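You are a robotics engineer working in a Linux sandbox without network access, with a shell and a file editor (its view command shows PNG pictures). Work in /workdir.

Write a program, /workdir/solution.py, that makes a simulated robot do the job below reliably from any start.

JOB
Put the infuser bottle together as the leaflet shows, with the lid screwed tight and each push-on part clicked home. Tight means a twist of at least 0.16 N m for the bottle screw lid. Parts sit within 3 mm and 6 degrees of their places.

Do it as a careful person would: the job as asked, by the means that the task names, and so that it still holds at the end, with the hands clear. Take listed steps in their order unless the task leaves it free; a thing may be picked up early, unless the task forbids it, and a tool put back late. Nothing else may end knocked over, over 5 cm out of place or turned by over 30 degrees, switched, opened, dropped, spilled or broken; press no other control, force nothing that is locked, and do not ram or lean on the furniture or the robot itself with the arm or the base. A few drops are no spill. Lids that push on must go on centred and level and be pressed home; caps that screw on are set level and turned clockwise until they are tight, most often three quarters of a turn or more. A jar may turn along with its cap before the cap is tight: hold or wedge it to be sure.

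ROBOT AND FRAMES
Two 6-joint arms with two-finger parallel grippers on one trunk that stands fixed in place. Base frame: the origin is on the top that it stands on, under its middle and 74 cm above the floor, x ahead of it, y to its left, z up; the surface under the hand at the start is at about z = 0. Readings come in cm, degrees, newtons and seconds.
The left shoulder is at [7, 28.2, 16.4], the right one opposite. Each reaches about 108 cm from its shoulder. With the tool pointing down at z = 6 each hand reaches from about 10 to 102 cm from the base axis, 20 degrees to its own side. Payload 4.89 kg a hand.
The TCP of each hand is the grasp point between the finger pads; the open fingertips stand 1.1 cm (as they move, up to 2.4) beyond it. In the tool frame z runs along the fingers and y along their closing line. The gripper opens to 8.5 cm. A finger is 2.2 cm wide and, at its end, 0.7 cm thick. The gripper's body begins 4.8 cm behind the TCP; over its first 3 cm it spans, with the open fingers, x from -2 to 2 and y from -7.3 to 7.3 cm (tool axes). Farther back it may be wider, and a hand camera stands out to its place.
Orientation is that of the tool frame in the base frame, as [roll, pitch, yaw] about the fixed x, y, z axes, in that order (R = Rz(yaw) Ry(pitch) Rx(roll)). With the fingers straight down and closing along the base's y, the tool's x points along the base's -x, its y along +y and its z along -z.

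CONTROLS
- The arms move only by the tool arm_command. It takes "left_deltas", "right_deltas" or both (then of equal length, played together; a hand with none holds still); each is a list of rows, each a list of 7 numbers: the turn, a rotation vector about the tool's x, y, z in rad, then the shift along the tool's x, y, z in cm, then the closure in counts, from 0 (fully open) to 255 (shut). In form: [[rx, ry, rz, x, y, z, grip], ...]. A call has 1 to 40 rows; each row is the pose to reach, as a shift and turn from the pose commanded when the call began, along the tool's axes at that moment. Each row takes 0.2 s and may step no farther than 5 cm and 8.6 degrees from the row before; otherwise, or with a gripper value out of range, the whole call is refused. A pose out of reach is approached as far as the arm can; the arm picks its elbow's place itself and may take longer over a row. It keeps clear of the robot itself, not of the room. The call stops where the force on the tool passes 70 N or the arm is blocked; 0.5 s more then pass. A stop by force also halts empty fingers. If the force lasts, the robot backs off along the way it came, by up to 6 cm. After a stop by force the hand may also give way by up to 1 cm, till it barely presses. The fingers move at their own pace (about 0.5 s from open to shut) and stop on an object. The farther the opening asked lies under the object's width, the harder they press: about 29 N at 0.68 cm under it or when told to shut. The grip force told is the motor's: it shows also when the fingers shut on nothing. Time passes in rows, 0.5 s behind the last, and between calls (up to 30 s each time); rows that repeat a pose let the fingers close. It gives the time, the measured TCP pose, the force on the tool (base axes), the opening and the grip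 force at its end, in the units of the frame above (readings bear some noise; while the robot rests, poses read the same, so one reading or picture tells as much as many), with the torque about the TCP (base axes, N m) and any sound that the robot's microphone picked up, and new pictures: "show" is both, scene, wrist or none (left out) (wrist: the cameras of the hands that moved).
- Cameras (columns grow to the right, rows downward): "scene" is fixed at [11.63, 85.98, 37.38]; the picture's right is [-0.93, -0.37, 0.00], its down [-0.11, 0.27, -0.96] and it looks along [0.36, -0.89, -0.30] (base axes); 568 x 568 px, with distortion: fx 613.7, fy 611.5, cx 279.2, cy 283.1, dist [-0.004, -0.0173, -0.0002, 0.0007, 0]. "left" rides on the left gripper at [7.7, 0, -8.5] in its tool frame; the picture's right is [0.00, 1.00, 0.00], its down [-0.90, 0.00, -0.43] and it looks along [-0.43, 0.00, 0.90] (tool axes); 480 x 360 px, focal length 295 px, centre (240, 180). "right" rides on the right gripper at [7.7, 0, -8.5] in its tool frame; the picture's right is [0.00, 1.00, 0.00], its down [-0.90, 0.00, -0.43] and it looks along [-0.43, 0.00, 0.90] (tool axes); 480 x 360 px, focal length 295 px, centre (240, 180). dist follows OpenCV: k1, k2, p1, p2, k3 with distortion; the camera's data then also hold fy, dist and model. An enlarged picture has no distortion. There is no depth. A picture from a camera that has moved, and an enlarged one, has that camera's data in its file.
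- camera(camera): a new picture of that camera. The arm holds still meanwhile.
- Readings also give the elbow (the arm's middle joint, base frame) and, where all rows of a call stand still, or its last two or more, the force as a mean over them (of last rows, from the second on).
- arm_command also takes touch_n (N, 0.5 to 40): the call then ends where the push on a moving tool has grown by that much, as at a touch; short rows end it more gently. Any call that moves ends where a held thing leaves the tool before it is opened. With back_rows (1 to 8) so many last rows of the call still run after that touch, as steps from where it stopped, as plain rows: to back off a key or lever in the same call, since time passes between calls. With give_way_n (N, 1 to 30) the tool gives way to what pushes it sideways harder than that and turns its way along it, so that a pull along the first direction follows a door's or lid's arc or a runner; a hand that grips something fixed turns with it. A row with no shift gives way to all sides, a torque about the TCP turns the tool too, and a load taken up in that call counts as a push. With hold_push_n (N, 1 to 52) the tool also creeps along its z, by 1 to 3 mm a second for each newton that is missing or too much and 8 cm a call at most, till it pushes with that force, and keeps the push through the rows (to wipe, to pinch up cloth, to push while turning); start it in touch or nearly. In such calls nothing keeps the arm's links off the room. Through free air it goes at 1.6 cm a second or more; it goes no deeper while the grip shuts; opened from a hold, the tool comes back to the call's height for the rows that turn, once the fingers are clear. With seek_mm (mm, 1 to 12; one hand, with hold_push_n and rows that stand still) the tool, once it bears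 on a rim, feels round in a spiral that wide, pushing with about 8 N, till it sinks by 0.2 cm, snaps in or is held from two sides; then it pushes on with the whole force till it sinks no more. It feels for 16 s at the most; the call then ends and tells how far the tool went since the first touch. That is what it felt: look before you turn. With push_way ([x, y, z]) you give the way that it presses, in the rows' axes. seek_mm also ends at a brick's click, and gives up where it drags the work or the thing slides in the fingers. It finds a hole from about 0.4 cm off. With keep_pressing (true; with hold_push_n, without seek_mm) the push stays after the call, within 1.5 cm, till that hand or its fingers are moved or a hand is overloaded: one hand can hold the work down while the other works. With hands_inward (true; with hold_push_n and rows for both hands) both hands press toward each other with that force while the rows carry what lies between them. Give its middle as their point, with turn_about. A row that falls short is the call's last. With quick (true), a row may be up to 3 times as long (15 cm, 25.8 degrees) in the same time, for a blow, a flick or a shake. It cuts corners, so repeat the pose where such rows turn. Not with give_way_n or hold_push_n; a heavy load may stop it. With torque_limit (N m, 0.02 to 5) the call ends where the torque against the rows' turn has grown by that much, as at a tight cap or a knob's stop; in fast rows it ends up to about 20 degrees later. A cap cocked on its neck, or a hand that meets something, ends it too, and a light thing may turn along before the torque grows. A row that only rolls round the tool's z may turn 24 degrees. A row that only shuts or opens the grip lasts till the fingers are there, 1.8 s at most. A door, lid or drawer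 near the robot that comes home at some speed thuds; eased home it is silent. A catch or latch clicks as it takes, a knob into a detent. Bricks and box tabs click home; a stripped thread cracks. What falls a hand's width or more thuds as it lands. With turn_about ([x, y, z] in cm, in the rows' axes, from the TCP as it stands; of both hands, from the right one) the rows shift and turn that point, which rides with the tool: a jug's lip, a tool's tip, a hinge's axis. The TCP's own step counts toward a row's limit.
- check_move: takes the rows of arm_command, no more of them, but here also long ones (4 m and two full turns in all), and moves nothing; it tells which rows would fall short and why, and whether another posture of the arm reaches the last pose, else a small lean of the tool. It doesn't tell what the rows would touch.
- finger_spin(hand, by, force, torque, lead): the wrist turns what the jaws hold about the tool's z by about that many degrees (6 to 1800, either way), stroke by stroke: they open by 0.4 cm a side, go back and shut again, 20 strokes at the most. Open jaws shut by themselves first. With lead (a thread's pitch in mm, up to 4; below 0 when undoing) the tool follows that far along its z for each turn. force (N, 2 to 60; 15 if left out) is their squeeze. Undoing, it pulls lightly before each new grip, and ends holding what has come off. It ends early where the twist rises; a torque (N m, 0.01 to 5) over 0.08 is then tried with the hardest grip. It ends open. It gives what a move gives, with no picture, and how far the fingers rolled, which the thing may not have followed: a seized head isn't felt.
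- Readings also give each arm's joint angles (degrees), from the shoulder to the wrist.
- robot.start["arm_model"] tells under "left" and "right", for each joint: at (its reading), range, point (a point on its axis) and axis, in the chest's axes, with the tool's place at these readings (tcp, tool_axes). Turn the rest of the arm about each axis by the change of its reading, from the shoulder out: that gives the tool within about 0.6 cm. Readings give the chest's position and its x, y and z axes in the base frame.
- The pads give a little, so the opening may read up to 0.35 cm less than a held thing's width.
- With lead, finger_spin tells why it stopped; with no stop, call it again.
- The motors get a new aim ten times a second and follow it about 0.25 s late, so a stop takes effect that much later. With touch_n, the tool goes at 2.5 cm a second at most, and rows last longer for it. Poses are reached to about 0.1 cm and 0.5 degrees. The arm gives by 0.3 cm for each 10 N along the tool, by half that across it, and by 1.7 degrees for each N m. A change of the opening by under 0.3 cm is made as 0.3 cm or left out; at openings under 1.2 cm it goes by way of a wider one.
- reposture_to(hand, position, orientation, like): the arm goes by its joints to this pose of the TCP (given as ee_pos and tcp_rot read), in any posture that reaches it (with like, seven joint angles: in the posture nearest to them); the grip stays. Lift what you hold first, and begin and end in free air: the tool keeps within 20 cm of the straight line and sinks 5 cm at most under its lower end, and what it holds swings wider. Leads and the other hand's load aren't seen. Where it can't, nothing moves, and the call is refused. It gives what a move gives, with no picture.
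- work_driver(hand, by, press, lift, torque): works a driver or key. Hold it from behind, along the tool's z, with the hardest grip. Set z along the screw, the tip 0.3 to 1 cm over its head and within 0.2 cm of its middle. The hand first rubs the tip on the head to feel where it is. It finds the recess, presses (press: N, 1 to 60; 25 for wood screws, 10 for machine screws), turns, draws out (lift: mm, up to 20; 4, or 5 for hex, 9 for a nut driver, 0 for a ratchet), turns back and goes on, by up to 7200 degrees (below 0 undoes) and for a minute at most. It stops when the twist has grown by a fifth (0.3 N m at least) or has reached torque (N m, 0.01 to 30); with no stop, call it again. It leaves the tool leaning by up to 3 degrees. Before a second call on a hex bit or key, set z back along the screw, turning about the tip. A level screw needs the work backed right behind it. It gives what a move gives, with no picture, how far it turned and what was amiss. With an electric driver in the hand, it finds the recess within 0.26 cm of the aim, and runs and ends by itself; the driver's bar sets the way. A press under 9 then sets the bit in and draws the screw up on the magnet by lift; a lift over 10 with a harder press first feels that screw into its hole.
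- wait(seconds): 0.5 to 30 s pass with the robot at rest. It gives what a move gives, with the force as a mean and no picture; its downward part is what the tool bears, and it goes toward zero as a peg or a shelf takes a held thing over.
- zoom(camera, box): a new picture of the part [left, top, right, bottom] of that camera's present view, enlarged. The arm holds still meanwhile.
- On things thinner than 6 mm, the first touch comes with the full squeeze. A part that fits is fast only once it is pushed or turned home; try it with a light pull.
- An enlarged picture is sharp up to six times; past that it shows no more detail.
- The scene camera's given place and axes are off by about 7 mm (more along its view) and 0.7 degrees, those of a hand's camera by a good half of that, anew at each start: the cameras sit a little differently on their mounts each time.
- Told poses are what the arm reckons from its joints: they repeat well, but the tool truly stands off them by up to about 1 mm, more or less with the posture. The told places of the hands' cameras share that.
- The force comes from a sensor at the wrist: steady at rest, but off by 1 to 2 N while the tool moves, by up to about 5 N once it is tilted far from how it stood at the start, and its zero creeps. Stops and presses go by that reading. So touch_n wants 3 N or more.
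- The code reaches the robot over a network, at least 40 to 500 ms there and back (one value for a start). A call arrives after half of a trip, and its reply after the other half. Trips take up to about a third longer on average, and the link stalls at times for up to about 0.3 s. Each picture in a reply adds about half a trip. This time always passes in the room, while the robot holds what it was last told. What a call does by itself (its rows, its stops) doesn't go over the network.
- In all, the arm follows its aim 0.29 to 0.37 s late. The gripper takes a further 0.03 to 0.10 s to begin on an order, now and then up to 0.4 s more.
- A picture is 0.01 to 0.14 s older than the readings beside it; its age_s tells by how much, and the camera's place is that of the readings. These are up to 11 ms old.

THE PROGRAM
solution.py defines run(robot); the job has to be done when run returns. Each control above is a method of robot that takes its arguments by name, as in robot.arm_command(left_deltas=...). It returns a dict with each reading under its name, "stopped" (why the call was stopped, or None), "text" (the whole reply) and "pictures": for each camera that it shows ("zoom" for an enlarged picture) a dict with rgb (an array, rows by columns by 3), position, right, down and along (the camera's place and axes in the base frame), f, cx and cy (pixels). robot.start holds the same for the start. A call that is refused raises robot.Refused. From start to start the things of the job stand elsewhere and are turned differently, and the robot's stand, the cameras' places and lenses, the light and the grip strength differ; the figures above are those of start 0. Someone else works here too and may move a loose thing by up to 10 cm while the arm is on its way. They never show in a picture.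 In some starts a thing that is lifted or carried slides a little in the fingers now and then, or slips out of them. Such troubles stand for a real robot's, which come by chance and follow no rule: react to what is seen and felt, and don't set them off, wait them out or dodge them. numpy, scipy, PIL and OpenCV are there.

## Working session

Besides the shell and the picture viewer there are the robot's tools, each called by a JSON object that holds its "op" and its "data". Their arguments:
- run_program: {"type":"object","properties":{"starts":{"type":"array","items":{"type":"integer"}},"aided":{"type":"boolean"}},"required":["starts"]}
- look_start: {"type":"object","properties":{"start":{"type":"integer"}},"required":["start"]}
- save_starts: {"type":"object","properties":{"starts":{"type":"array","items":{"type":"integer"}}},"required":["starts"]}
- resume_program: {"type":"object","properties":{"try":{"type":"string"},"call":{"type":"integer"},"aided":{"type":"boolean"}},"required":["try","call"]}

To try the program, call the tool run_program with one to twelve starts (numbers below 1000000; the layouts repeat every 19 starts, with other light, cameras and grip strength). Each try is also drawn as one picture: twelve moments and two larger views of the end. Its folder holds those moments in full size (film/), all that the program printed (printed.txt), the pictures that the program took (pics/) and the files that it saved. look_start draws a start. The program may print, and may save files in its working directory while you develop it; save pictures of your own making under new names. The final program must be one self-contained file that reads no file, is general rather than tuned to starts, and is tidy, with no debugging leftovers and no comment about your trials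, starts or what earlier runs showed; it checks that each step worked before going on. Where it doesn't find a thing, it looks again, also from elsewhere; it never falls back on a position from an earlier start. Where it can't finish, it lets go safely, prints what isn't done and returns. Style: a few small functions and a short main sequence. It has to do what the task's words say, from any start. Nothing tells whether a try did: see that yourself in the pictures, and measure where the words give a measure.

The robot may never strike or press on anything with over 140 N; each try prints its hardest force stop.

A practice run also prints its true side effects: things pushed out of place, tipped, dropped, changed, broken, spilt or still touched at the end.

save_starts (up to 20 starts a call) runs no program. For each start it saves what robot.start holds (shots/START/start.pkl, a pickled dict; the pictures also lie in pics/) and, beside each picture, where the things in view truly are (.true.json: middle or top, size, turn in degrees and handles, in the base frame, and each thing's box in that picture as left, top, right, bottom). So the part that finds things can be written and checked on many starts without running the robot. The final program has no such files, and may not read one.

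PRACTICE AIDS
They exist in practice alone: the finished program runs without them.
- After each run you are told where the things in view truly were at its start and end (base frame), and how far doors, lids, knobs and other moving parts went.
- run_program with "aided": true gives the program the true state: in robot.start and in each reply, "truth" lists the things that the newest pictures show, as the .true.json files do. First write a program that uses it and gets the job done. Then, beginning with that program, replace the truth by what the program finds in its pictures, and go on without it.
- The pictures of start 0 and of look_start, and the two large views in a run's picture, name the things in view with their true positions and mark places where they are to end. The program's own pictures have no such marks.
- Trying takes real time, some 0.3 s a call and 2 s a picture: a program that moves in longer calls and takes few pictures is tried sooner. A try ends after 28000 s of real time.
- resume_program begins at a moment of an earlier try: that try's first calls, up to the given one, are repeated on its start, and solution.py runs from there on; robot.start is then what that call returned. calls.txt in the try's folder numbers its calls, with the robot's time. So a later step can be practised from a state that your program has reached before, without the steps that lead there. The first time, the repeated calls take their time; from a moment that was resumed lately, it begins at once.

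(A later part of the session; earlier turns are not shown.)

```bash
cd /workdir; cat src/6_steps.py
```

```text
# ---------------------------------------------------------------- finding

RAIL_HEIGHT = 0.75
SIGHT = heading(180, 22)
NEAR_STATIONS = ((39, 33, 0), (39, 11, 0), (31, 11, -20), (33, 33, -20))
FAR_STATIONS = ((42, 52, 0), (32, 52, -15), (48, 22, 0), (30, 0, -30), (30, 22, -30))


def places(bench, part, views, close):
    """The likeliest poses of the part in the views, None among them, with scores; in doubt, it stands."""
    standing, *lying = [rest for rest in part.rests if rest[0] < 179 or part not in (SLEEVE, LOOP, RING)]
    kinds = [([standing], 1), (lying, 0.85 if close else 0.7)]
    if part in (LOOP, STRAINER, RING):
        kinds.append(([(0, standing[1] + RAIL_HEIGHT)], 1))
    found = [(score * weight * 0.5 ** sum(np.linalg.norm(pose.middle - decoy) < 2 for decoy in part.decoys), pose)
             for rests, weight in kinds if rests for score, pose in sightings(part, views, rests, bench.top, close)]
    taken = [other for other in bench.bottle if other.pose and other.colour == part.colour]
    distinct = []
    for score, pose in best_first(found):
        if all(other.distance(pose.middle) > 0 for other in taken):
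            if all(part.distance(pose.middle, other) > 0 for _, other in distinct):
                distinct.append((score, pose))
    return [(0.12 if close else 0.06, None), *distinct[:4]]


def share_out(parts, options):
    """The best-scoring poses for the parts, one or none for each, that don't put one part within another."""
    def worth(choice):
        placed = [(part, pose) for part, (_, pose) in zip(parts, choice) if pose]
        apart = all(part.distance(other.middle, pose) > 0 for (part, pose), (_, other) in permutations(placed, 2))
        return apart * sum(score for score, _ in choice)

    return [pose for _, pose in max(product(*options), key=worth)]


def identify(bench, wanted, views, close=False):
    """Finds the wanted parts in the views, among the loose ones of their colours; tells whether all are shown."""
    for colour in {part.colour for part in wanted}:
        group = [part for part in PARTS if part.colour == colour and (part in wanted or part not in bench.bottle)]
        before = [part.pose for part in group]
        for part in group:
            part.pose = None
        poses = share_out(group, [places(bench, part, views, close) for part in group])
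        for part, pose, old in zip(group, poses, before):
            ousted = old and any(other and part.distance(other.middle, old) < 0 for other in poses)
            part.pose = pose if pose or ousted or part in wanted else old
            if pose and part is BODY:
                part.pose = neck_first(pose, views)
            if pose and part is LOOP:
                part.yaw = handle_direction(views)
    return all(part.pose for part in wanted)


def look_again(bench, part, close):
    """Looks from two sides at where the part was, closely or widely; tells whether it may still be there."""
    last, arm = part.pose, bench.nearer(part.pose.middle)
    distances, size = ((17 + 1.5 * part.size, 36), 1.2 * part.size + 1.5) if close else ((42,), 0)
    arm.opening = 8.5
    stances = [(pointing(azimuth(last.axis) + yaw), distance)
               for distance, yaw in product(distances, (90, 270, 45, 225, 135, 315, 0, 180))]
    views = first(2, (bench.look(arm, last.middle, R, SIGHT, distance, size) for R, distance in stances
                      if in_sight(part, last.middle - R @ SIGHT * distance)))
    found = views and identify(bench, [part], views, close)
    if close and views:
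        part.decoys = [] if found else [*part.decoys, last.middle]
    part.pose = part.pose or last
    return found or not views


def in_sight(part, eye):
    """Whether the other parts leave most of this one in view."""
    points = part.surface(part.pose)[::99]
    return all(hidden(points, eye, other).mean() < 0.2 for other in PARTS if other.pose and other is not part)


def search(bench, part):
    """Looks for a part round about where it was, and then everywhere; tells whether it was found."""
    if part.pose and look_again(bench, part, close=False) and look_again(bench, part, close=True):
        return True
    for stations in (NEAR_STATIONS, FAR_STATIONS):
        if identify(bench, [part], bench.survey(stations)) and look_again(bench, part, close=True):
            return True
    part.pose = None
    return False


def find(bench, part):
    if not search(bench, part):
        raise Trouble(f'the {part.name} is not to be seen')


def take_stock(bench):
    """Finds the board and the parts, and how the cameras sit on the hands."""
    views = bench.survey(NEAR_STATIONS)
    bench.top = Worktop(views)
    for part in (BOOT, BODY):
        if not identify(bench, [part], views):
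            find(bench, part)
    for arm in bench.arms[::-1]:
        if not bench.calibrate(arm):
            find(bench, BOOT)
            if not bench.calibrate(arm):
                raise Trouble(f'the views of the {arm.side} camera do not agree')
    identify(bench, PARTS[1:], views)


# ---------------------------------------------------------------- handling

HANDLE_YAW = -90


class Step:
    """How a part is held and where it goes. Heights count from the part's foot, seat and rim from the boot's.

    guide: the part on the bottle that it is centred on; tips, width, aside: the usual grip, from above;
    flanks: heights for a grip that leans; rim: the height that the fingertips can't pass when it is to drop in;
    enter, squeeze, release: the fingers' openings; press: their opening for pressing on its top.
    """

    def __init__(self, part, guide, seat, tips, width, flanks=None, aside=0.0, rim=None, clicks=False,
                 enter=None, squeeze=None, release=None, press=0.0):
        self.part, self.guide, self.seat, self.tips, self.width = part, guide, seat, tips, width
        self.flanks, self.aside, self.rim, self.clicks = flanks or [part.height / 2], aside, rim, clicks
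        self.enter, self.squeeze = enter or width + 1.2, squeeze or [max(width - 1, 0)]
        self.release, self.press = release or [width + 0.8], press
        self.lean = 30 if part is LOOP else 8


STEPS = [
    Step(BODY, BOOT, seat=0.4, tips=13.4, width=4.45, flanks=[10.5, 11.3, 9, 7.5, 14.2, 5.5], clicks=True, press=3.4),
    Step(SLEEVE, BODY, seat=2.4, tips=3.7, width=0.57, aside=2.72, rim=15.4, press=5.35),
    Step(LOOP, BODY, seat=13.1, tips=0.08, width=5.6, flanks=[0.45], press=4.7),
    Step(BASKET, LOOP, seat=6.9, tips=8.85, width=3.63, flanks=[5.3, 4, 2.5], press=2.8),
    Step(STICK, BASKET, seat=7.3, tips=7.15, width=2.2, flanks=[5, 6.5, 3.5], rim=16.7,
         squeeze=[2.5, 1.75], release=[2.35]),
    Step(STOPPER, STICK, seat=14.46, tips=1.4, width=1.17, flanks=[0.68], rim=16.6, clicks=True,
         squeeze=[1.5, 0.85], release=[1.7]),
    Step(STRAINER, BASKET, seat=16.1, tips=1.05, width=0.99, flanks=[0.66], clicks=True),
    Step(RING, STRAINER, seat=15.7, tips=0.15, width=1.95, rim=16.9, enter=1.25, squeeze=[1.95], release=[1.3],
         press=3.85),
    Step(LID, STRAINER, seat=13.9, tips=2.3, width=5.55, press=3.0),
    Step(SPOUT, LID, seat=18.0, tips=1.4, width=1.41, flanks=[2.3], clicks=True),
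    Step(CAP, SPOUT, seat=18.86, tips=1.3, width=2.3, clicks=True),
]


def unsunk(part):
    """The part's pose, raised if it was seen a little within the board or the top."""
    lowest = part.surface(part.pose)[:, 2].min()
    return part.pose.moved(np.eye(3), UP * max(0, BOARD_TOP * (lowest > BOARD_TOP / 2) - lowest))


class Grasp:
    """A way to take a part where it is: by the hand's yaw against the part, its lean, and a height on the part."""

    def __init__(self, step, yaw, lean, height):
        part, pose = step.part, unsunk(step.part)
        self.style, self.usual, self.tolerance = (yaw, lean, height), pose.tilt < 25 and abs(lean) < step.lean, 0.25
        R = pointing(yaw + (azimuth(-pose.axis) if 25 <= pose.tilt < 165 else part.yaw), lean)
        if pose.tilt < 25 and abs(lean) < 5:
            R = pose.frame @ R
            self.width, self.enter, self.squeeze = step.width, step.enter, step.squeeze
            tips = part.at(step.tips, pose) + R[:, 1] * step.aside
        else:
            point, surface = part.at(height, pose), part.surface(pose)
            self.width = part.girth(height)
            self.squeeze = [self.width - (0.5 if part.size < 2 else 1)]
            if abs(R[:, 1] @ pose.axis) > 0.1 and pose.tilt >= 25 or part in (RING, SLEEVE):
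                across = (surface - point) @ R[:, 1]
                point = point + R[:, 1] * (across.min() + across.max()) / 2
                self.width, self.tolerance, self.squeeze = np.ptp(across), np.ptp(across) - 0.2, [0]
            self.enter, room = self.width + 1.1, point[2] - surface[:, 2].min() - 0.1
            sine, cosine = abs(R[2, 0]) + 1e-6, -R[2, 2]
            depth = min(0.15 * self.width + 0.08 if self.squeeze[0] else 2, room / (sine + cosine))
            raised = max(0, 1.1 - (room - depth * cosine) / sine)
            tips = point + R[:, 2] * depth + R[:, 0] * np.sign(R[2, 0]) * raised
        self.p, self.R = tips - R[:, 2] * fingertip(min(self.width, 8.5)), R
        self.above = self.p + R[:, 2] * min(((part.surface(pose) - self.p) @ R[:, 2]).min() - 5, -3)
        self.held = pose.moved(R.T, -self.p @ R)


def landings(part, held, width):
    """Ways to set down a part that is so held with the hand clear of the top, the most upright first.

    Each is the part's tilt, the upward direction in the tool's frame, and the height of the part's middle.
    """
    balls, surface = hand_balls(width), part.surface(held)
    pivot, fingers = unit([0, 1, 0] - held.axis * held.axis[1]), balls[:, 3] < 1
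    tilts = [*part.tipping * np.array([0, 0.3, 0.6, 0.75]), *(tilt for tilt, _ in part.rests[1:])]
    for tilt, side in product(tilts, (1, -1)):
        up = turn(pivot * side * np.radians(tilt)) @ held.axis
        heights = balls[:, :3] @ up - balls[:, 3]
        floor = min(heights[fingers].min(), (surface @ up).min()) - 0.1
        if up[2] < -0.1 and heights[~fingers].min() - floor > 0.9 and (surface @ up).min() - floor < 0.6:
            yield tilt, up, held.middle @ up - floor


def grasp_kinds(step):
    """Lists of ways to take the part as it lies, from the best kind to the last resort."""
    part, tilt = step.part, step.part.pose.tilt
    if tilt < 25:
        yaws = [yaw for yaw in range(0, 360, 15) if part is not LOOP or abs(wrapped(2 * yaw)) <= 90]
        for slant in (0, 4, 15, 25, 35, 45):
            yield [Grasp(step, yaw, lean, step.flanks[0]) for yaw, lean in product(yaws, {slant, -slant})]
        return
    yaws, leans = range(0, 360, 30), (0, 12, -12, 25, -25, 35, -35, 45, -45, 54, -54, 62, -62)
    square = [Grasp(step, *style) for style in product((0, 180) if tilt < 165 else yaws, leans, step.flanks)]
    ends = [next(landings(part, grasp.held, grasp.width), [180])[0] for grasp in square]
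    for low, high in ((0, part.tipping), (part.tipping, tilt - 20), (max(part.tipping, tilt - 20), 181)):
        yield [grasp for grasp, end in zip(square, ends) if low <= end < high]
    askew = [Grasp(step, yaw, lean, part.height / 2) for yaw, lean in product(yaws, leans[:9])]
    yield [grasp for grasp in askew if grasp.enter < 8.5]


def weigh(bench, step, arm, grasp):
    """How good a grasp is with this arm, mostly by the room that it leaves; None if it leaves none."""
    part, height = step.part, grasp.style[2]
    stops = [arm.inverse(p, grasp.R) for p in np.linspace(grasp.p, grasp.above, 3)]
    if part is LOOP and grasp.usual:
        stops.append(arm.inverse(BODY.at(22), turn(UP * np.radians(HANDLE_YAW - part.yaw)) @ grasp.R))
    room = min(bench.clearance(arm, joints, grasp.enter, [part], alone=True) for joints in stops)
    if room < 0.05:
        return None
    strain = np.abs(stops[0] - [25, 15, 115, 130, 90, 0]).max() / 60
    drawback = abs(grasp.held.tilt - 135) / 10 + 0.4 * abs(height - step.flanks[0]) if part.pose.tilt >= 25 else 0
    across = max(0, -arm.sign * grasp.p[1]) / 10
    return 4 * min(room, 1.5) - strain - drawback - across + 0.3 * bench.random.random(), arm, grasp


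def plan_grasp(bench, step):
    """The best arm and grasp to take the part with."""
    refused = Counter()
    for grasps in grasp_kinds(step):
        options = filter(None, (weigh(bench, step, arm, grasp) for arm, grasp in product(bench.arms, grasps)))
        for _, arm, grasp in best_first(options):
            if refused[arm, grasp.style[1]] < 6:
                bench.park(bench.other(arm))
                arm.opening = grasp.enter
                poses = bench.route(arm, grasp.above, grasp.R)
                if poses and arm.allows(poses + [(grasp.p + grasp.R[:, 2] * 0.3, grasp.R)]):
                    return arm, grasp
                refused[arm, grasp.style[1]] += 1
    raise Trouble(f'no hand can get at the {step.part.name}')


def make_sure(bench, part):
    """Looks closely at a part that does not stand, and at the stopper, which from afar looks like the spout."""
    doubtful = part.pose and (part.pose.tilt > 5 or part is STOPPER) and not on_bottle(part)
    if not part.pose or doubtful and not look_again(bench, part, close=True):
        find(bench, part)


def on_bottle(part):
    return np.linalg.norm((part.pose.middle - BOOT.pose.middle)[:2]) < BOOT.radius


def approach(bench, step):
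    """Brings a hand over the part and sees exactly where the part is; returns the arm and the way to take it."""
    part = step.part
    make_sure(bench, part)
    for _ in range(4):
        arm, grasp = plan_grasp(bench, step)
        expected, views = part.pose, bench.look_round(arm, part, grasp.above, grasp.R, 1)
        refit(part, views, loosely(0.4, 0.3, 6), loosely(0.6, 0.8, 6))
        if fit(part, views[-1:], loosely(0.03, 0.03, 0.3)) < 0.2:
            part.pose = expected
            find(bench, part)
        elif np.linalg.norm(part.pose.middle - expected.middle) < 1.2 and angle(part.pose.axis, expected.axis) < 12:
            fit(part, views, loosely(0.1, 0.1, 2))
            if part.pose.tilt < 4:
                part.pose = Pose(part.pose.middle)
                fit(part, views, loosely(0.1, 0.1, 0))
            return arm, Grasp(step, *grasp.style)
    raise Trouble(f'the {part.name} is not where it seemed to be')


def pick(arm, part, grasp):
    """Closes the hand on the part and lifts it."""
    arm.go(grasp.above + grasp.R[:, 2] * 2, grasp.R)
    if arm.feel(grasp.p, 0.4) < 0.25:
        arm.go(grasp.p, grasp.R)
        arm.grip(*grasp.squeeze)
        if abs(arm.width - grasp.width) < grasp.tolerance:
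            arm.loose = grasp.enter
            arm.hold(part)
            arm.lift(4)
            return
        arm.grip(grasp.enter)
    arm.go(grasp.above, grasp.R)
    raise Trouble(f'the fingers missed the {part.name}')


def check_load(arm):
    """Sees how the part sits in the fingers, where it may have slid, and returns the view."""
< truncated lines 297-338 >
...(arm, arm.held.moved(R, p))
    raise Trouble(f'there is no room to put the {arm.load.name} down')


def set_down(arm, pose):
    """Lowers the held part till it touches in this pose, and eases the fingers off it."""
    part = arm.load
    check_load(arm)
    p, R = placing(arm, pose)
    arm.go(p + UP * 0.8, R)
    arm.feel(p - UP * 0.6, 0.1)
    let_go(arm, *arm.width + np.sign(arm.loose - arm.width) * np.array([-0.1, 0.3]), arm.loose)
    arm.back_off(min(part.height, 4) + 2)
    if part is LOOP:
        part.yaw = handle_direction([arm.view(part.pose.middle, 6.5)])


def let_go(arm, *openings):
    arm.load = None
    arm.grip(*openings)


# ---------------------------------------------------------------- assembling


def seat_of(step):
    """The pose that the part has on the bottle."""
    return Pose([*step.guide.pose.middle[:2], BOARD_TOP + step.seat + step.part.height / 2])


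def bottle_top(bench):
    return max(part.at(part.height)[2] for part in bench.bottle)


def move_bottle(bench, shift):
    for part in bench.bottle:
        part.pose = Pose(part.pose.middle + shift * [1, 1, 0])


def locate_bottle(bench, guide, views):
    """Sees exactly where the bottle stands, by one of its parts."""
    before = guide.pose
    refit(guide, views, loosely(0.12, 0.05, 0), loosely(0.5, 0.05, 0))
    score = fit(guide, views, loosely(0.06, 0.05, 0))
    seen, guide.pose = guide.pose, before
    if score < 0.2:
        raise Trouble('the bottle is not where it was')
    move_bottle(bench, seen.middle - before.middle)


def find_bottle(bench, views):
    """Finds the bottle in wide views, in case it was moved: where its parts' colours fill their surfaces best."""
    shifts = np.array([(x, y, 0) for x, y in product(np.arange(-32, 33) * 0.4, repeat=2)])
    votes = np.zeros(len(shifts))
    for view, part in product(views, {BOOT, SLEEVE, LOOP, STRAINER, LID} & {*bench.bottle}):
        points = part.surface(part.pose)[::41]
        for other in bench.bottle:
            points = points[~hidden(points, view.eye, other) | (other is BODY)]
        if len(points):
            found = sample(view.mask(part.colour), view.project(points[:, None] + shifts))
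            votes += (found - 0.3).sum(axis=0) * view.shows(part.pose.middle + shifts)
    for other in (SLEEVE, BASKET, LID):
        if other.pose and other not in bench.bottle:
            votes[other.distance(BOOT.pose.middle + shifts) < BOOT.radius] = 0
    far = np.linalg.norm(shifts, axis=1) > 0.9
    if votes[far].max() > max(1.15 * votes[~far].max(), 0):
        move_bottle(bench, shifts[np.argmax(votes)])


def carry_over(bench, arm, step):
    """Brings the held part over the bottle, upright and centred."""
    part, seat, options = step.part, seat_of(step), []
    lift = UP * (bottle_top(bench) + 2.2 - part.at(0, seat)[2])
    for yaw in [HANDLE_YAW - part.yaw] if part is LOOP else range(-180, 180, 15):
        p, R = placing(arm, seat, yaw)
        joints = arm.inverse(p + lift, R)
        if bench.clearance(arm, joints, arm.width) > 0.5:
            options.append((abs(joints[5] - (150 * arm.sign if part is LID else arm.joints[5])), p + lift, R))
    if not options:
        raise Trouble(f'there is no room over the bottle for the {part.name}')
    _, p, R = min(options, key=lambda option: option[0])
    locate_bottle(bench, step.guide, bench.look_round(arm, step.guide, p, R, 2))
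    view = check_load(arm)
    if angle(-arm.R[:, 2], part.pose.axis) > step.lean:
        raise Trouble(f'the {part.name} has turned in the fingers')
    amiss = wrapped(HANDLE_YAW - handle_direction([view])) if part is LOOP else 0
    p, R = placing(arm, seat_of(step), amiss if abs(amiss) < 20 else 0)
    arm.go(p + lift - UP * 1.2, R)


def lower(arm, step):
    """Feels the held part down into its place, trying a little aside if it catches on an edge."""
    start, R = arm.p, arm.R
    end = placing(arm, seat_of(step))[0] + UP * (0.8 if step.part is LID else 0)
    if step.rim:
        end[2] = BOARD_TOP + step.rim + fingertip(arm.width)
    for distance, yaw in [(0, 0), *product([0.08], range(0, 360, 90)), *product([0.16], range(30, 390, 60))]:
        target = end + distance * heading(yaw)
        arm.go(np.array([*target[:2], arm.p[2]]), R)
        arm.feel(target - UP * (0 if step.part is STICK else 0.15), 0.15)
        if step.part is LID and arm.p[2] > end[2] + 0.32:
            arm.stay(8, hold_push_n=6, seek_mm=3)
        if arm.p[2] < end[2] + 0.32:
            if step.rim:
                arm.go(np.array([*target[:2], arm.p[2] + 0.03]), R)
            return
        arm.lift(0.9)
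    arm.go(start + UP, R)
    raise Trouble(f'the {step.part.name} does not go in')


def push(arm, forces):
    """Presses harder and harder until something clicks."""
    clicks = arm.clicks
    for force in forces:
        arm.stay(8, hold_push_n=force, push_way=(-arm.R[2]).tolist())
        if arm.clicks > clicks:
            return


def touch_top(arm, step, aside=0.0):
    """Sets the fingertips on the part's top; tells whether it is there."""
    top = step.part.at(step.part.height, seat_of(step)) + UP * fingertip(step.press) + aside
    R = swing(arm.R[:, 2], -UP) @ arm.R
    arm.go(np.array([*arm.p[:2], max(top[2] + 3, arm.p[2])]), arm.R)
    arm.grip(step.press)
    arm.go(np.array([*top[:2], arm.p[2]]), R)
    return arm.feel(top - UP * 0.5, 0.15) > 0.1


def press(bench, arm, step):
    if touch_top(arm, step):
        push(arm, (14, 22, 30, 36) if step.clicks else (8,))


def centre_stick(bench, arm, step):
    """Shifts the ice stick to the middle of the basket, twisting it to and fro so that it slides and doesn't tip."""
    shift = (BASKET.pose.middle - (STICK.pose or BASKET.pose).middle) * [1, 1, 0]
    if touch_top(arm, step, -shift / 2):
        arm.stay(4, hold_push_n=4)
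        axis = UP * (1 if arm.roll > 0 else -1)
        arm.follow([(arm.p + shift * k, turn(axis * (1.5 - abs(3 * k - 1.5))) @ arm.R)
                    for k in np.linspace(0, 1, 25)[1:]], hold_push_n=4)


def reach_round(bench, arm, point, lean, spot, way):
    """Leans the open hand toward the bottle, where a way (in, down) takes this spot of the tool to the point."""
    for yaw in (135, 125, 145, 155, 115, 170, 100, 190, 80):
        R = pointing(180 - yaw * arm.sign, -lean)
        p = point - R @ spot
        start = p - R[:, 2] * way[0] + UP * way[1]
        if bench.clearance(arm, arm.inverse(p, R), arm.opening, [*bench.bottle, SLEEVE]) > 0.5:
            if bench.travel(arm, start, R):
                return p
    raise Trouble(f'the {arm.side} hand has no room beside the bottle')


def stroke_down(bench, arm, step):
    """Strokes the sleeve down the body with the lower corners of the fingers."""
    arm.grip(step.press)
    top = SLEEVE.at(SLEEVE.height, seat_of(step))
    arm.feel(reach_round(bench, arm, top, 55, [-1.1, 0, fingertip(step.press)], (0, 11)), 0.5, force=15)
    arm.grip(8.5)
    arm.back_off(7)


def hold_bottle(bench, arm):
    """Grips the bottle from the side, between the sleeve and the loop."""
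    arm.opening = 8.5
    p = reach_round(bench, arm, BODY.at(9.1), 84, [0, 0, 0], (8, 0))
    arm.steadying = True
    if arm.feel(p, 0.4) < 0.3:
        arm.grip(6.5, 5.8, 5.3, 4.0)
    if abs(arm.width - 5.15) > 0.3:
        raise Trouble('the bottle could not be held')


def release_bottle(arm):
    arm.grip(5.0, 5.6, 8.5)
    arm.back_off(8)
    arm.steadying = False


def twist(arm, degrees, step, **options):
    """Turns the hand clockwise about the lid's axis."""
    axis = LID.pose.middle
    turns = [turn(-UP * a) for a in np.radians(np.linspace(0, degrees, int(abs(degrees) / step) + 2)[1:])]
    return arm.follow([(axis + T @ (arm.p - axis), T @ arm.R) for T in turns], **options)


def screw_tight(arm, step):
    """Turns the lid, a wrist's sweep at a time and slowly once it is snug, until it takes 0.3 N m."""
    arm.stay(4, hold_push_n=6)
    slack = arm.moment[2]
    for _ in range(40):
        if arm.roll > 164:
            let_go(arm, 6.6)
            twist(arm, -165 - arm.roll, 8)
            arm.grip(*step.squeeze)
            arm.hold(LID)
            arm.stay(4, hold_push_n=6)
        elif arm.stopped or arm.moment[2] - slack > 0.12:
            twist(arm, 4, 2, hold_push_n=6)
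        else:
            twist(arm, min(120, 168 - arm.roll), 8, hold_push_n=6, torque_limit=0.15)
        if arm.moment[2] - slack > 0.3:
            if LID.pose.middle[2] < seat_of(step).middle[2] + 0.35:
                return
            break
    arm.read(arm.robot.finger_spin(hand=arm.side, by=-900, force=25, lead=-4))
    arm.grip(*step.squeeze)
    arm.lift(4)
    raise Trouble('the lid does not screw down tight')


def rise_clear(bench, arm, step):
    arm.lift(max(bottle_top(bench), BOARD_TOP + step.seat + step.part.height) + 5.5 - arm.p[2])


def is_seated(bench, arm, step):
    """Looks whether the part sits in its place; it keeps the pose in which it is seen on the bottle."""
    part = step.part
    part.pose = seat = seat_of(step)
    rise_clear(bench, arm, step)
    arm.opening = 8.5
    views = bench.look_round(arm, part, np.array([*seat.middle[:2], arm.p[2]]), swing(arm.R[:, 2], -UP) @ arm.R, 1)
    if refit(part, views, loosely(0.2, 0.2, 3), loosely(0.3, 1, 6)) < 0.17:
        part.pose = None
        return False
    if part is LOOP:
        part.yaw = handle_direction([arm.view(seat.middle, 6.5)])
    miss = part.pose.middle - seat.middle
    if part is STICK and abs(miss[2]) < 0.4:
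        return stick_is_centred(bench, step, views)
    return abs(miss[2]) < 0.25 and np.linalg.norm(miss) < 0.7 and part.pose.tilt < 5


def stick_is_centred(bench, step, views):
    locate_bottle(bench, BASKET, views)
    STICK.pose = seat = seat_of(step)
    for doubt in (0.2, 0.06):
        fit(STICK, views, loosely(doubt, 0.05, 0))
    return np.linalg.norm((STICK.pose.middle - seat.middle)[:2]) < 0.2


def settle(bench, arm, step, clicks):
    """Tells whether the part is home, heard to click or seen in its place, after pressing on it if need be."""
    for presses in range(3):
        if presses:
            {SLEEVE: stroke_down, STICK: centre_stick}.get(step.part, press)(bench, arm, step)
        if arm.clicks > clicks or (presses or not step.clicks) and is_seated(bench, arm, step):
            return True
    return False


def mount(bench, step):
    """Puts the part on the bottle, or else somewhere better to take it from; tells whether it is on."""
    part, (arm, grasp) = step.part, approach(bench, step)
    pick(arm, part, grasp)
    if not grasp.usual:
        put_down(bench, arm)
        return False
    if part is LID:
        bench.park(arm)
        hold_bottle(bench, bench.other(arm))
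    carry_over(bench, arm, step)
    clicks = arm.clicks
    lower(arm, step)
    if part is LID:
        screw_tight(arm, step)
    elif step.clicks and not step.rim and arm.clicks == clicks:
        push(arm, (14, 22))
    let_go(arm, *step.release)
    if part is not LID and not settle(bench, arm, step, clicks):
        raise Trouble(f'the {part.name} does not sit right')
    rise_clear(bench, arm, step)
    free_hands(bench)
    return True


def free_hands(bench):
    for arm in bench.arms:
        if arm.steadying:
            release_bottle(arm)
    for arm in bench.arms:
        if arm.load:
            put_down(bench, arm)


def lies_on_bottle(bench, arm, step):
    """Looks whether the part has come to rest on top of the bottle, askew or beside its place."""
    part, seat, rise = step.part, seat_of(step), bottle_top(bench) - BOARD_TOP
    views = first(2, (bench.look(arm, BOOT.at(rise + 1), pointing(yaw), SIGHT, 24, part.size + 3)
                      for yaw in (90, -90, 0, 45, -45)))
    rests = [*((tilt, height + rise) for tilt, height in part.rests), (0, seat.middle[2] - BOARD_TOP)]
    part.pose = best_first([(0.15, seat), *sightings(part, views, rests, bench.top, True)])[0][1]
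    return part.pose.tilt > 15 or np.linalg.norm((part.pose.middle - seat.middle)[:2]) > 0.6


def recover(bench, step):
    """Frees the hands and looks anew where everything is; tells whether the part has fallen into its place."""
    free_hands(bench)
    views = bench.survey(NEAR_STATIONS)
    find_bottle(bench, views)
    identify(bench, PARTS[len(bench.bottle):], views)
    if search(bench, step.part):
        return False
    arm = bench.nearer(BOOT.pose.middle)
    if lies_on_bottle(bench, arm, step):
        return False
    if not bench.travel(arm, BOOT.at(32), pointing(0)):
        raise Trouble(f'the {arm.side} arm has no clear way to the bottle')
    seated = settle(bench, arm, step, arm.clicks)
    rise_clear(bench, arm, step)
    return seated


def complete(bench, step):
    """Keeps at a step until its part is on the bottle."""
    action = mount
    for _ in range(14):
        try:
            if action(bench, step):
                seat = seat_of(step)
                step.part.pose = Pose([*(step.part.pose or seat).middle[:2], seat.middle[2]])
                bench.bottle.append(step.part)
                return
            action = mount
        except Trouble as trouble:
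            print(trouble)
            action = recover
    raise Trouble(f'the {step.part.name} could not be fitted')


def align_handle(bench):
    """Looks which way the carry loop's handle stands, and leads it back between the fingers if it has turned."""
    for _ in range(6):
        arm = bench.nearer(handle_pose().middle)
        arm.opening = 8.5
        views = first(2, (bench.look(arm, handle_pose().middle, pointing(yaw), heading(180, 12), 30, 6.5)
                          for yaw in (0, 90, -90, 45, -45)))
        LOOP.yaw = handle_direction(views) if views else LOOP.yaw
        amiss = wrapped(LOOP.yaw - HANDLE_YAW)
        if abs(amiss) < 3.5:
            return
        arm.opening, R = 4.2, pointing(LOOP.yaw + 180)
        p = handle_pose().middle + heading(LOOP.yaw) * 0.5 + UP * (fingertip(2.7) - 0.3)
        if bench.travel(arm, p + UP * 10, R):
            if arm.feel(p, 0.4) < 0.3:
                arm.grip(2.7)
                twist(arm, np.clip(amiss + np.sign(amiss), -45, 45), 3)
                arm.grip(4.2)
            arm.lift(10)
    raise Trouble('the handle of the carry loop does not stand as the leaflet shows')


def withdraw(bench):
    """Lets go of everything and takes both hands away."""
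    for action, subject in ((free_hands, bench), *((bench.park, arm) for arm in bench.arms)):
        try:
            action(subject)
        except Trouble as trouble:
            print(trouble)


def run(robot):
    bench = Bench(robot)
    try:
        take_stock(bench)
        for step in STEPS:
            complete(bench, step)
        align_handle(bench)
        print('the bottle is assembled')
    except Trouble as trouble:
        print(f'{trouble}; not fitted:', ', '.join(part.name for part in PARTS if part not in bench.bottle) or 'none')
    withdraw(bench)
```

```bash
cd /workdir; sed -n 294,342p src/6_steps.py; cat src/5_bench.py
```

```text
def check_load(arm):
    """Sees how the part sits in the fingers, where it may have slid, and returns the view."""
    part, pose, (x, y, z) = arm.load, arm.load.pose, arm.R.T
    view = arm.view(pose.middle, 6 if part is LOOP else part.size + 1)
    pivot = np.cross(y, pose.middle - arm.p - z * (fingertip(arm.width) - 0.4))
    doubt = np.array([[*0.06 * x, 0, 0, 0], [*0.05 * y, 0, 0, 0], [*0.15 * z, 0, 0, 0], [*0.03 * pivot, *0.03 * y]])
    scales = np.array([[1, 1, 1, 1], [1, 1, 4, 1], [4, 1, 4, 4]])
    score, seen = refit(part, [view], *(doubt * scales[..., None])), part.pose
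    if score < 0.15 and part is RING and arm.opening > 1:
        arm.lose_load()
    slid = score > 0.15 and (np.linalg.norm(seen.middle - pose.middle) > 0.2 or angle(seen.axis, pose.axis) > 2.5)
    part.pose = seen if slid else pose
    arm.hold(part)
    return view


def placing(arm, pose, yaw=0.0):
    """The tool's pose that puts the held part in that pose, turned by yaw from how the hand stands."""
    R = turn(UP * np.radians(yaw)) @ swing(arm.load.pose.axis, pose.axis) @ arm.R
    return pose.middle - R @ arm.held.middle, R


def free_spots(bench, part):
    """Places on the board with room round them, the nearer ones first."""
    x, y = np.meshgrid(np.arange(-11, 9, 2), np.arange(-33, 34, 3))
    spots = np.column_stack([x.ravel(), y.ravel(), 0 * x.ravel()]) + [*bench.top.centre, BOARD_TOP]
    gaps = [other.distance(spots) - 3 - 5 * (other is BOOT) for other in PARTS if other.pose and other is not part]
    room = np.min(gaps + [cdist(spots, bench.top.fittings).min(axis=1), spots[:, 0] - 24], axis=0) - part.radius
    return spots[np.argsort(np.linalg.norm(spots - part.pose.middle, axis=1) / 10 - np.minimum(room, 4))][:12]


def put_down(bench, arm):
    """Sets the held part on a free spot of the board: upright, or else with its top pointing away from the bottle."""
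    for (_, up, rise), spot in product(landings(arm.load, arm.held, arm.width), free_spots(bench, arm.load)):
        options, outward = [], np.sign(spot[1] - BOOT.pose.middle[1])
        for yaw in np.radians(range(0, 360, 20)):
            R = turn(UP * yaw) @ swing(arm.R @ up, UP) @ arm.R
            p = spot + UP * rise - R @ arm.held.middle
            room = min(bench.clearance(arm, arm.inverse(p + shift, R), arm.loose) for shift in (UP, -5 * R[:, 2]))
            if room > 1:
                options.append((min(room, 4) + 3 * outward * R[1] @ arm.held.axis, p, R))
        for _, p, R in best_first(options)[:2]:
            if bench.travel(arm, p + UP * 1.5, R):
                return set_down(arm, arm.held.moved(R, p))
    raise Trouble(f'there is no room to put the {arm.load.name} down')


def set_down(arm, pose):


class Bench:
    """Both arms, what stands round them, and the parts that are on the bottle so far."""

    def __init__(self, robot):
        self.arms, self.top, self.bottle = [Arm(robot, 'left'), Arm(robot, 'right')], None, [BOOT]
        self.random, self.caution = np.random.default_rng(0), 0.5

    def other(self, arm):
        return self.arms[arm is self.arms[0]]

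    def nearer(self, point):
        """The arm on the point's side, with the other one out of its way."""
        arm = self.arms[int(point[1] < 0)]
        self.park(self.other(arm))
        return arm

    def gaps(self, arm, joints, width, touch=(), alone=False):
        """How far the arm at these joint angles is from each thing; alone, with the other arm parked.

        The fingers may touch the given parts, and their tips and the load may come close to the top.
        """
        balls, other = arm.balls(joints, width), self.other(arm)
        points, radii = balls[:, :3], balls[:, 3]
        others = other.parked if alone else other.balls(other.joints, other.width)
        gaps = [(cdist(points, others[:, :3]) - others[:, 3]).min(axis=1)]
        gaps += [part.distance(points) + 99 * (part in touch) * (radii < 1.6)
                 for part in PARTS if part.pose and part is not arm.load]
        if LOOP.pose and LOOP is not arm.load:
            gaps.append(HANDLE.distance(points, handle_pose()))
        if self.top:
            below, around = self.top.distance(points)
            gaps += [around - self.caution, radii + (below - radii) * np.where(radii < 1, 10, 1)]
        return (gaps - radii).min(axis=1)

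    def clearance(self, arm, joints, *args, **options):
        return -np.inf if joints is None else self.gaps(arm, joints, *args, **options).min()

    def route(self, arm, p, R):
        """Poses that lead to this one, well clear of all that isn't close to the start or the end; or None."""
        def gaps(joints):
            return np.minimum(self.gaps(arm, joints, arm.width), self.gaps(arm, joints, arm.opening))

        last = arm.inverse(p, R, 2)
        if last is None:
            return None
        at_ends, width = np.minimum(gaps(arm.joints), gaps(last)), max(arm.width, arm.opening)
        heights = (0, 12, 17, 22, 27, 33)[int(np.linalg.norm(p - arm.p) > 12):]
        for margin, retreat, height in product((2.3, 1.3), (0, 7), heights):
            ends = [(q - S[:, 2] * retreat, S) for q, S in ((arm.p, arm.R), (p, R))]
            raised = [(q + UP * max(0, height - (arm.hand(q, S, width) @ [0, 0, 1, -1]).min()), S) for q, S in ends]
            stops = [arm.inverse(*pose, -1) for pose in (ends[0], *raised, ends[1])]
            path = arm.through([arm.joints, *stops, last])
            if path and all((gaps(joints) > np.minimum(margin, at_ends - 0.25)).all() for joints in path):
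                poses = [arm.forward(joints)[:2] for joints in path[:-2]] + [(p, R)] * 2
                return poses if arm.allows(poses) else None
        return None

    def travel(self, arm, p, R):
        """Takes the tool to the pose if there is a clear way; tells whether there was."""
        poses = self.route(arm, p, R)
        if poses and arm.follow(poses):
            self.caution += 1.5
            raise Trouble(f'the {arm.side} arm was held up: {arm.stopped}')
        return poses is not None

    def park(self, arm):
        places = arm.home + np.array([[0, 0, 0], [-4, -6 * arm.sign, 4], [2, 6 * arm.sign, 8]])
        if np.linalg.norm(arm.p - arm.home) > 2 and not any(self.travel(arm, p, pointing(0)) for p in places):
            raise Trouble(f'the {arm.side} arm has no clear way back')

    def view_from(self, arm, p, R, point, size):
        """A view of the point with the tool in this pose; None if it can't go there."""
        if self.clearance(arm, arm.inverse(p, R), arm.opening) > 1.5 and self.travel(arm, p, R):
            return arm.view(point, size)
        return None

    def look(self, arm, point, R, direction, distance, size=0.0):
        """A view of the point from so far, along a direction in the tool's frame; None if the hand can't go there."""
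        p = point - R @ (unit(np.array(direction, float)) * distance + arm.eye)
        return self.view_from(arm, p, R, point, size)

    def look_round(self, arm, part, p, R, count):
        """So many views of the part from beside this pose of the tool, and one from the pose, where the tool stays."""
        tall = part.pose.tilt < 25 and part.height > 4 * part.radius
        subject = (part.at(part.height - 1), part.radius + 1.8) if tall else (part.pose.middle, part.size + 1)
        shifts = ([-6, 0, -2], [-2, 6, -2], [-2, -6, -2], [3, 0, -5])
        views = first(count, (self.view_from(arm, p + R @ shift, R, *subject) for shift in shifts))
        if not self.travel(arm, p, R):
            raise Trouble(f'the {arm.side} arm has no clear way to the {part.name}')
        return views + [arm.view(*subject)]

    def survey(self, stations):
        """Wide views from both hands, at stations (x, y toward the hand's side, lean)."""
        views = []
        for arm in self.arms:
            self.park(self.other(arm))
            arm.grip(8.5)
            views += [arm.view() for x, y, lean in stations
                      if self.travel(arm, np.array([x, y * arm.sign, 33]), pointing(0, lean))]
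        self.park(arm)
        return views

    def calibrate(self, arm):
        """Finds how the arm's camera sits from views of the boot; tells whether that worked."""
        before = arm.eye, arm.lens, BOOT.pose
        self.park(self.other(arm))
        views = [self.look(arm, BOOT.pose.middle, pointing(yaw * arm.sign), [-back, side, 1], distance, 4.5)
                 for yaw, back, side, distance in ((-100, .2, .35, 22), (-100, .6, -.35, 36), (0, .2, 0, 38),
                                                   (0, .6, 0, 24), (50, .2, -.35, 22), (50, .6, .25, 25))]
        agreed = [fit_mount(arm, [view for view in views if view]) for _ in range(3)][-1]
        if not agreed:
            arm.eye, arm.lens, BOOT.pose = before
        return agreed
```

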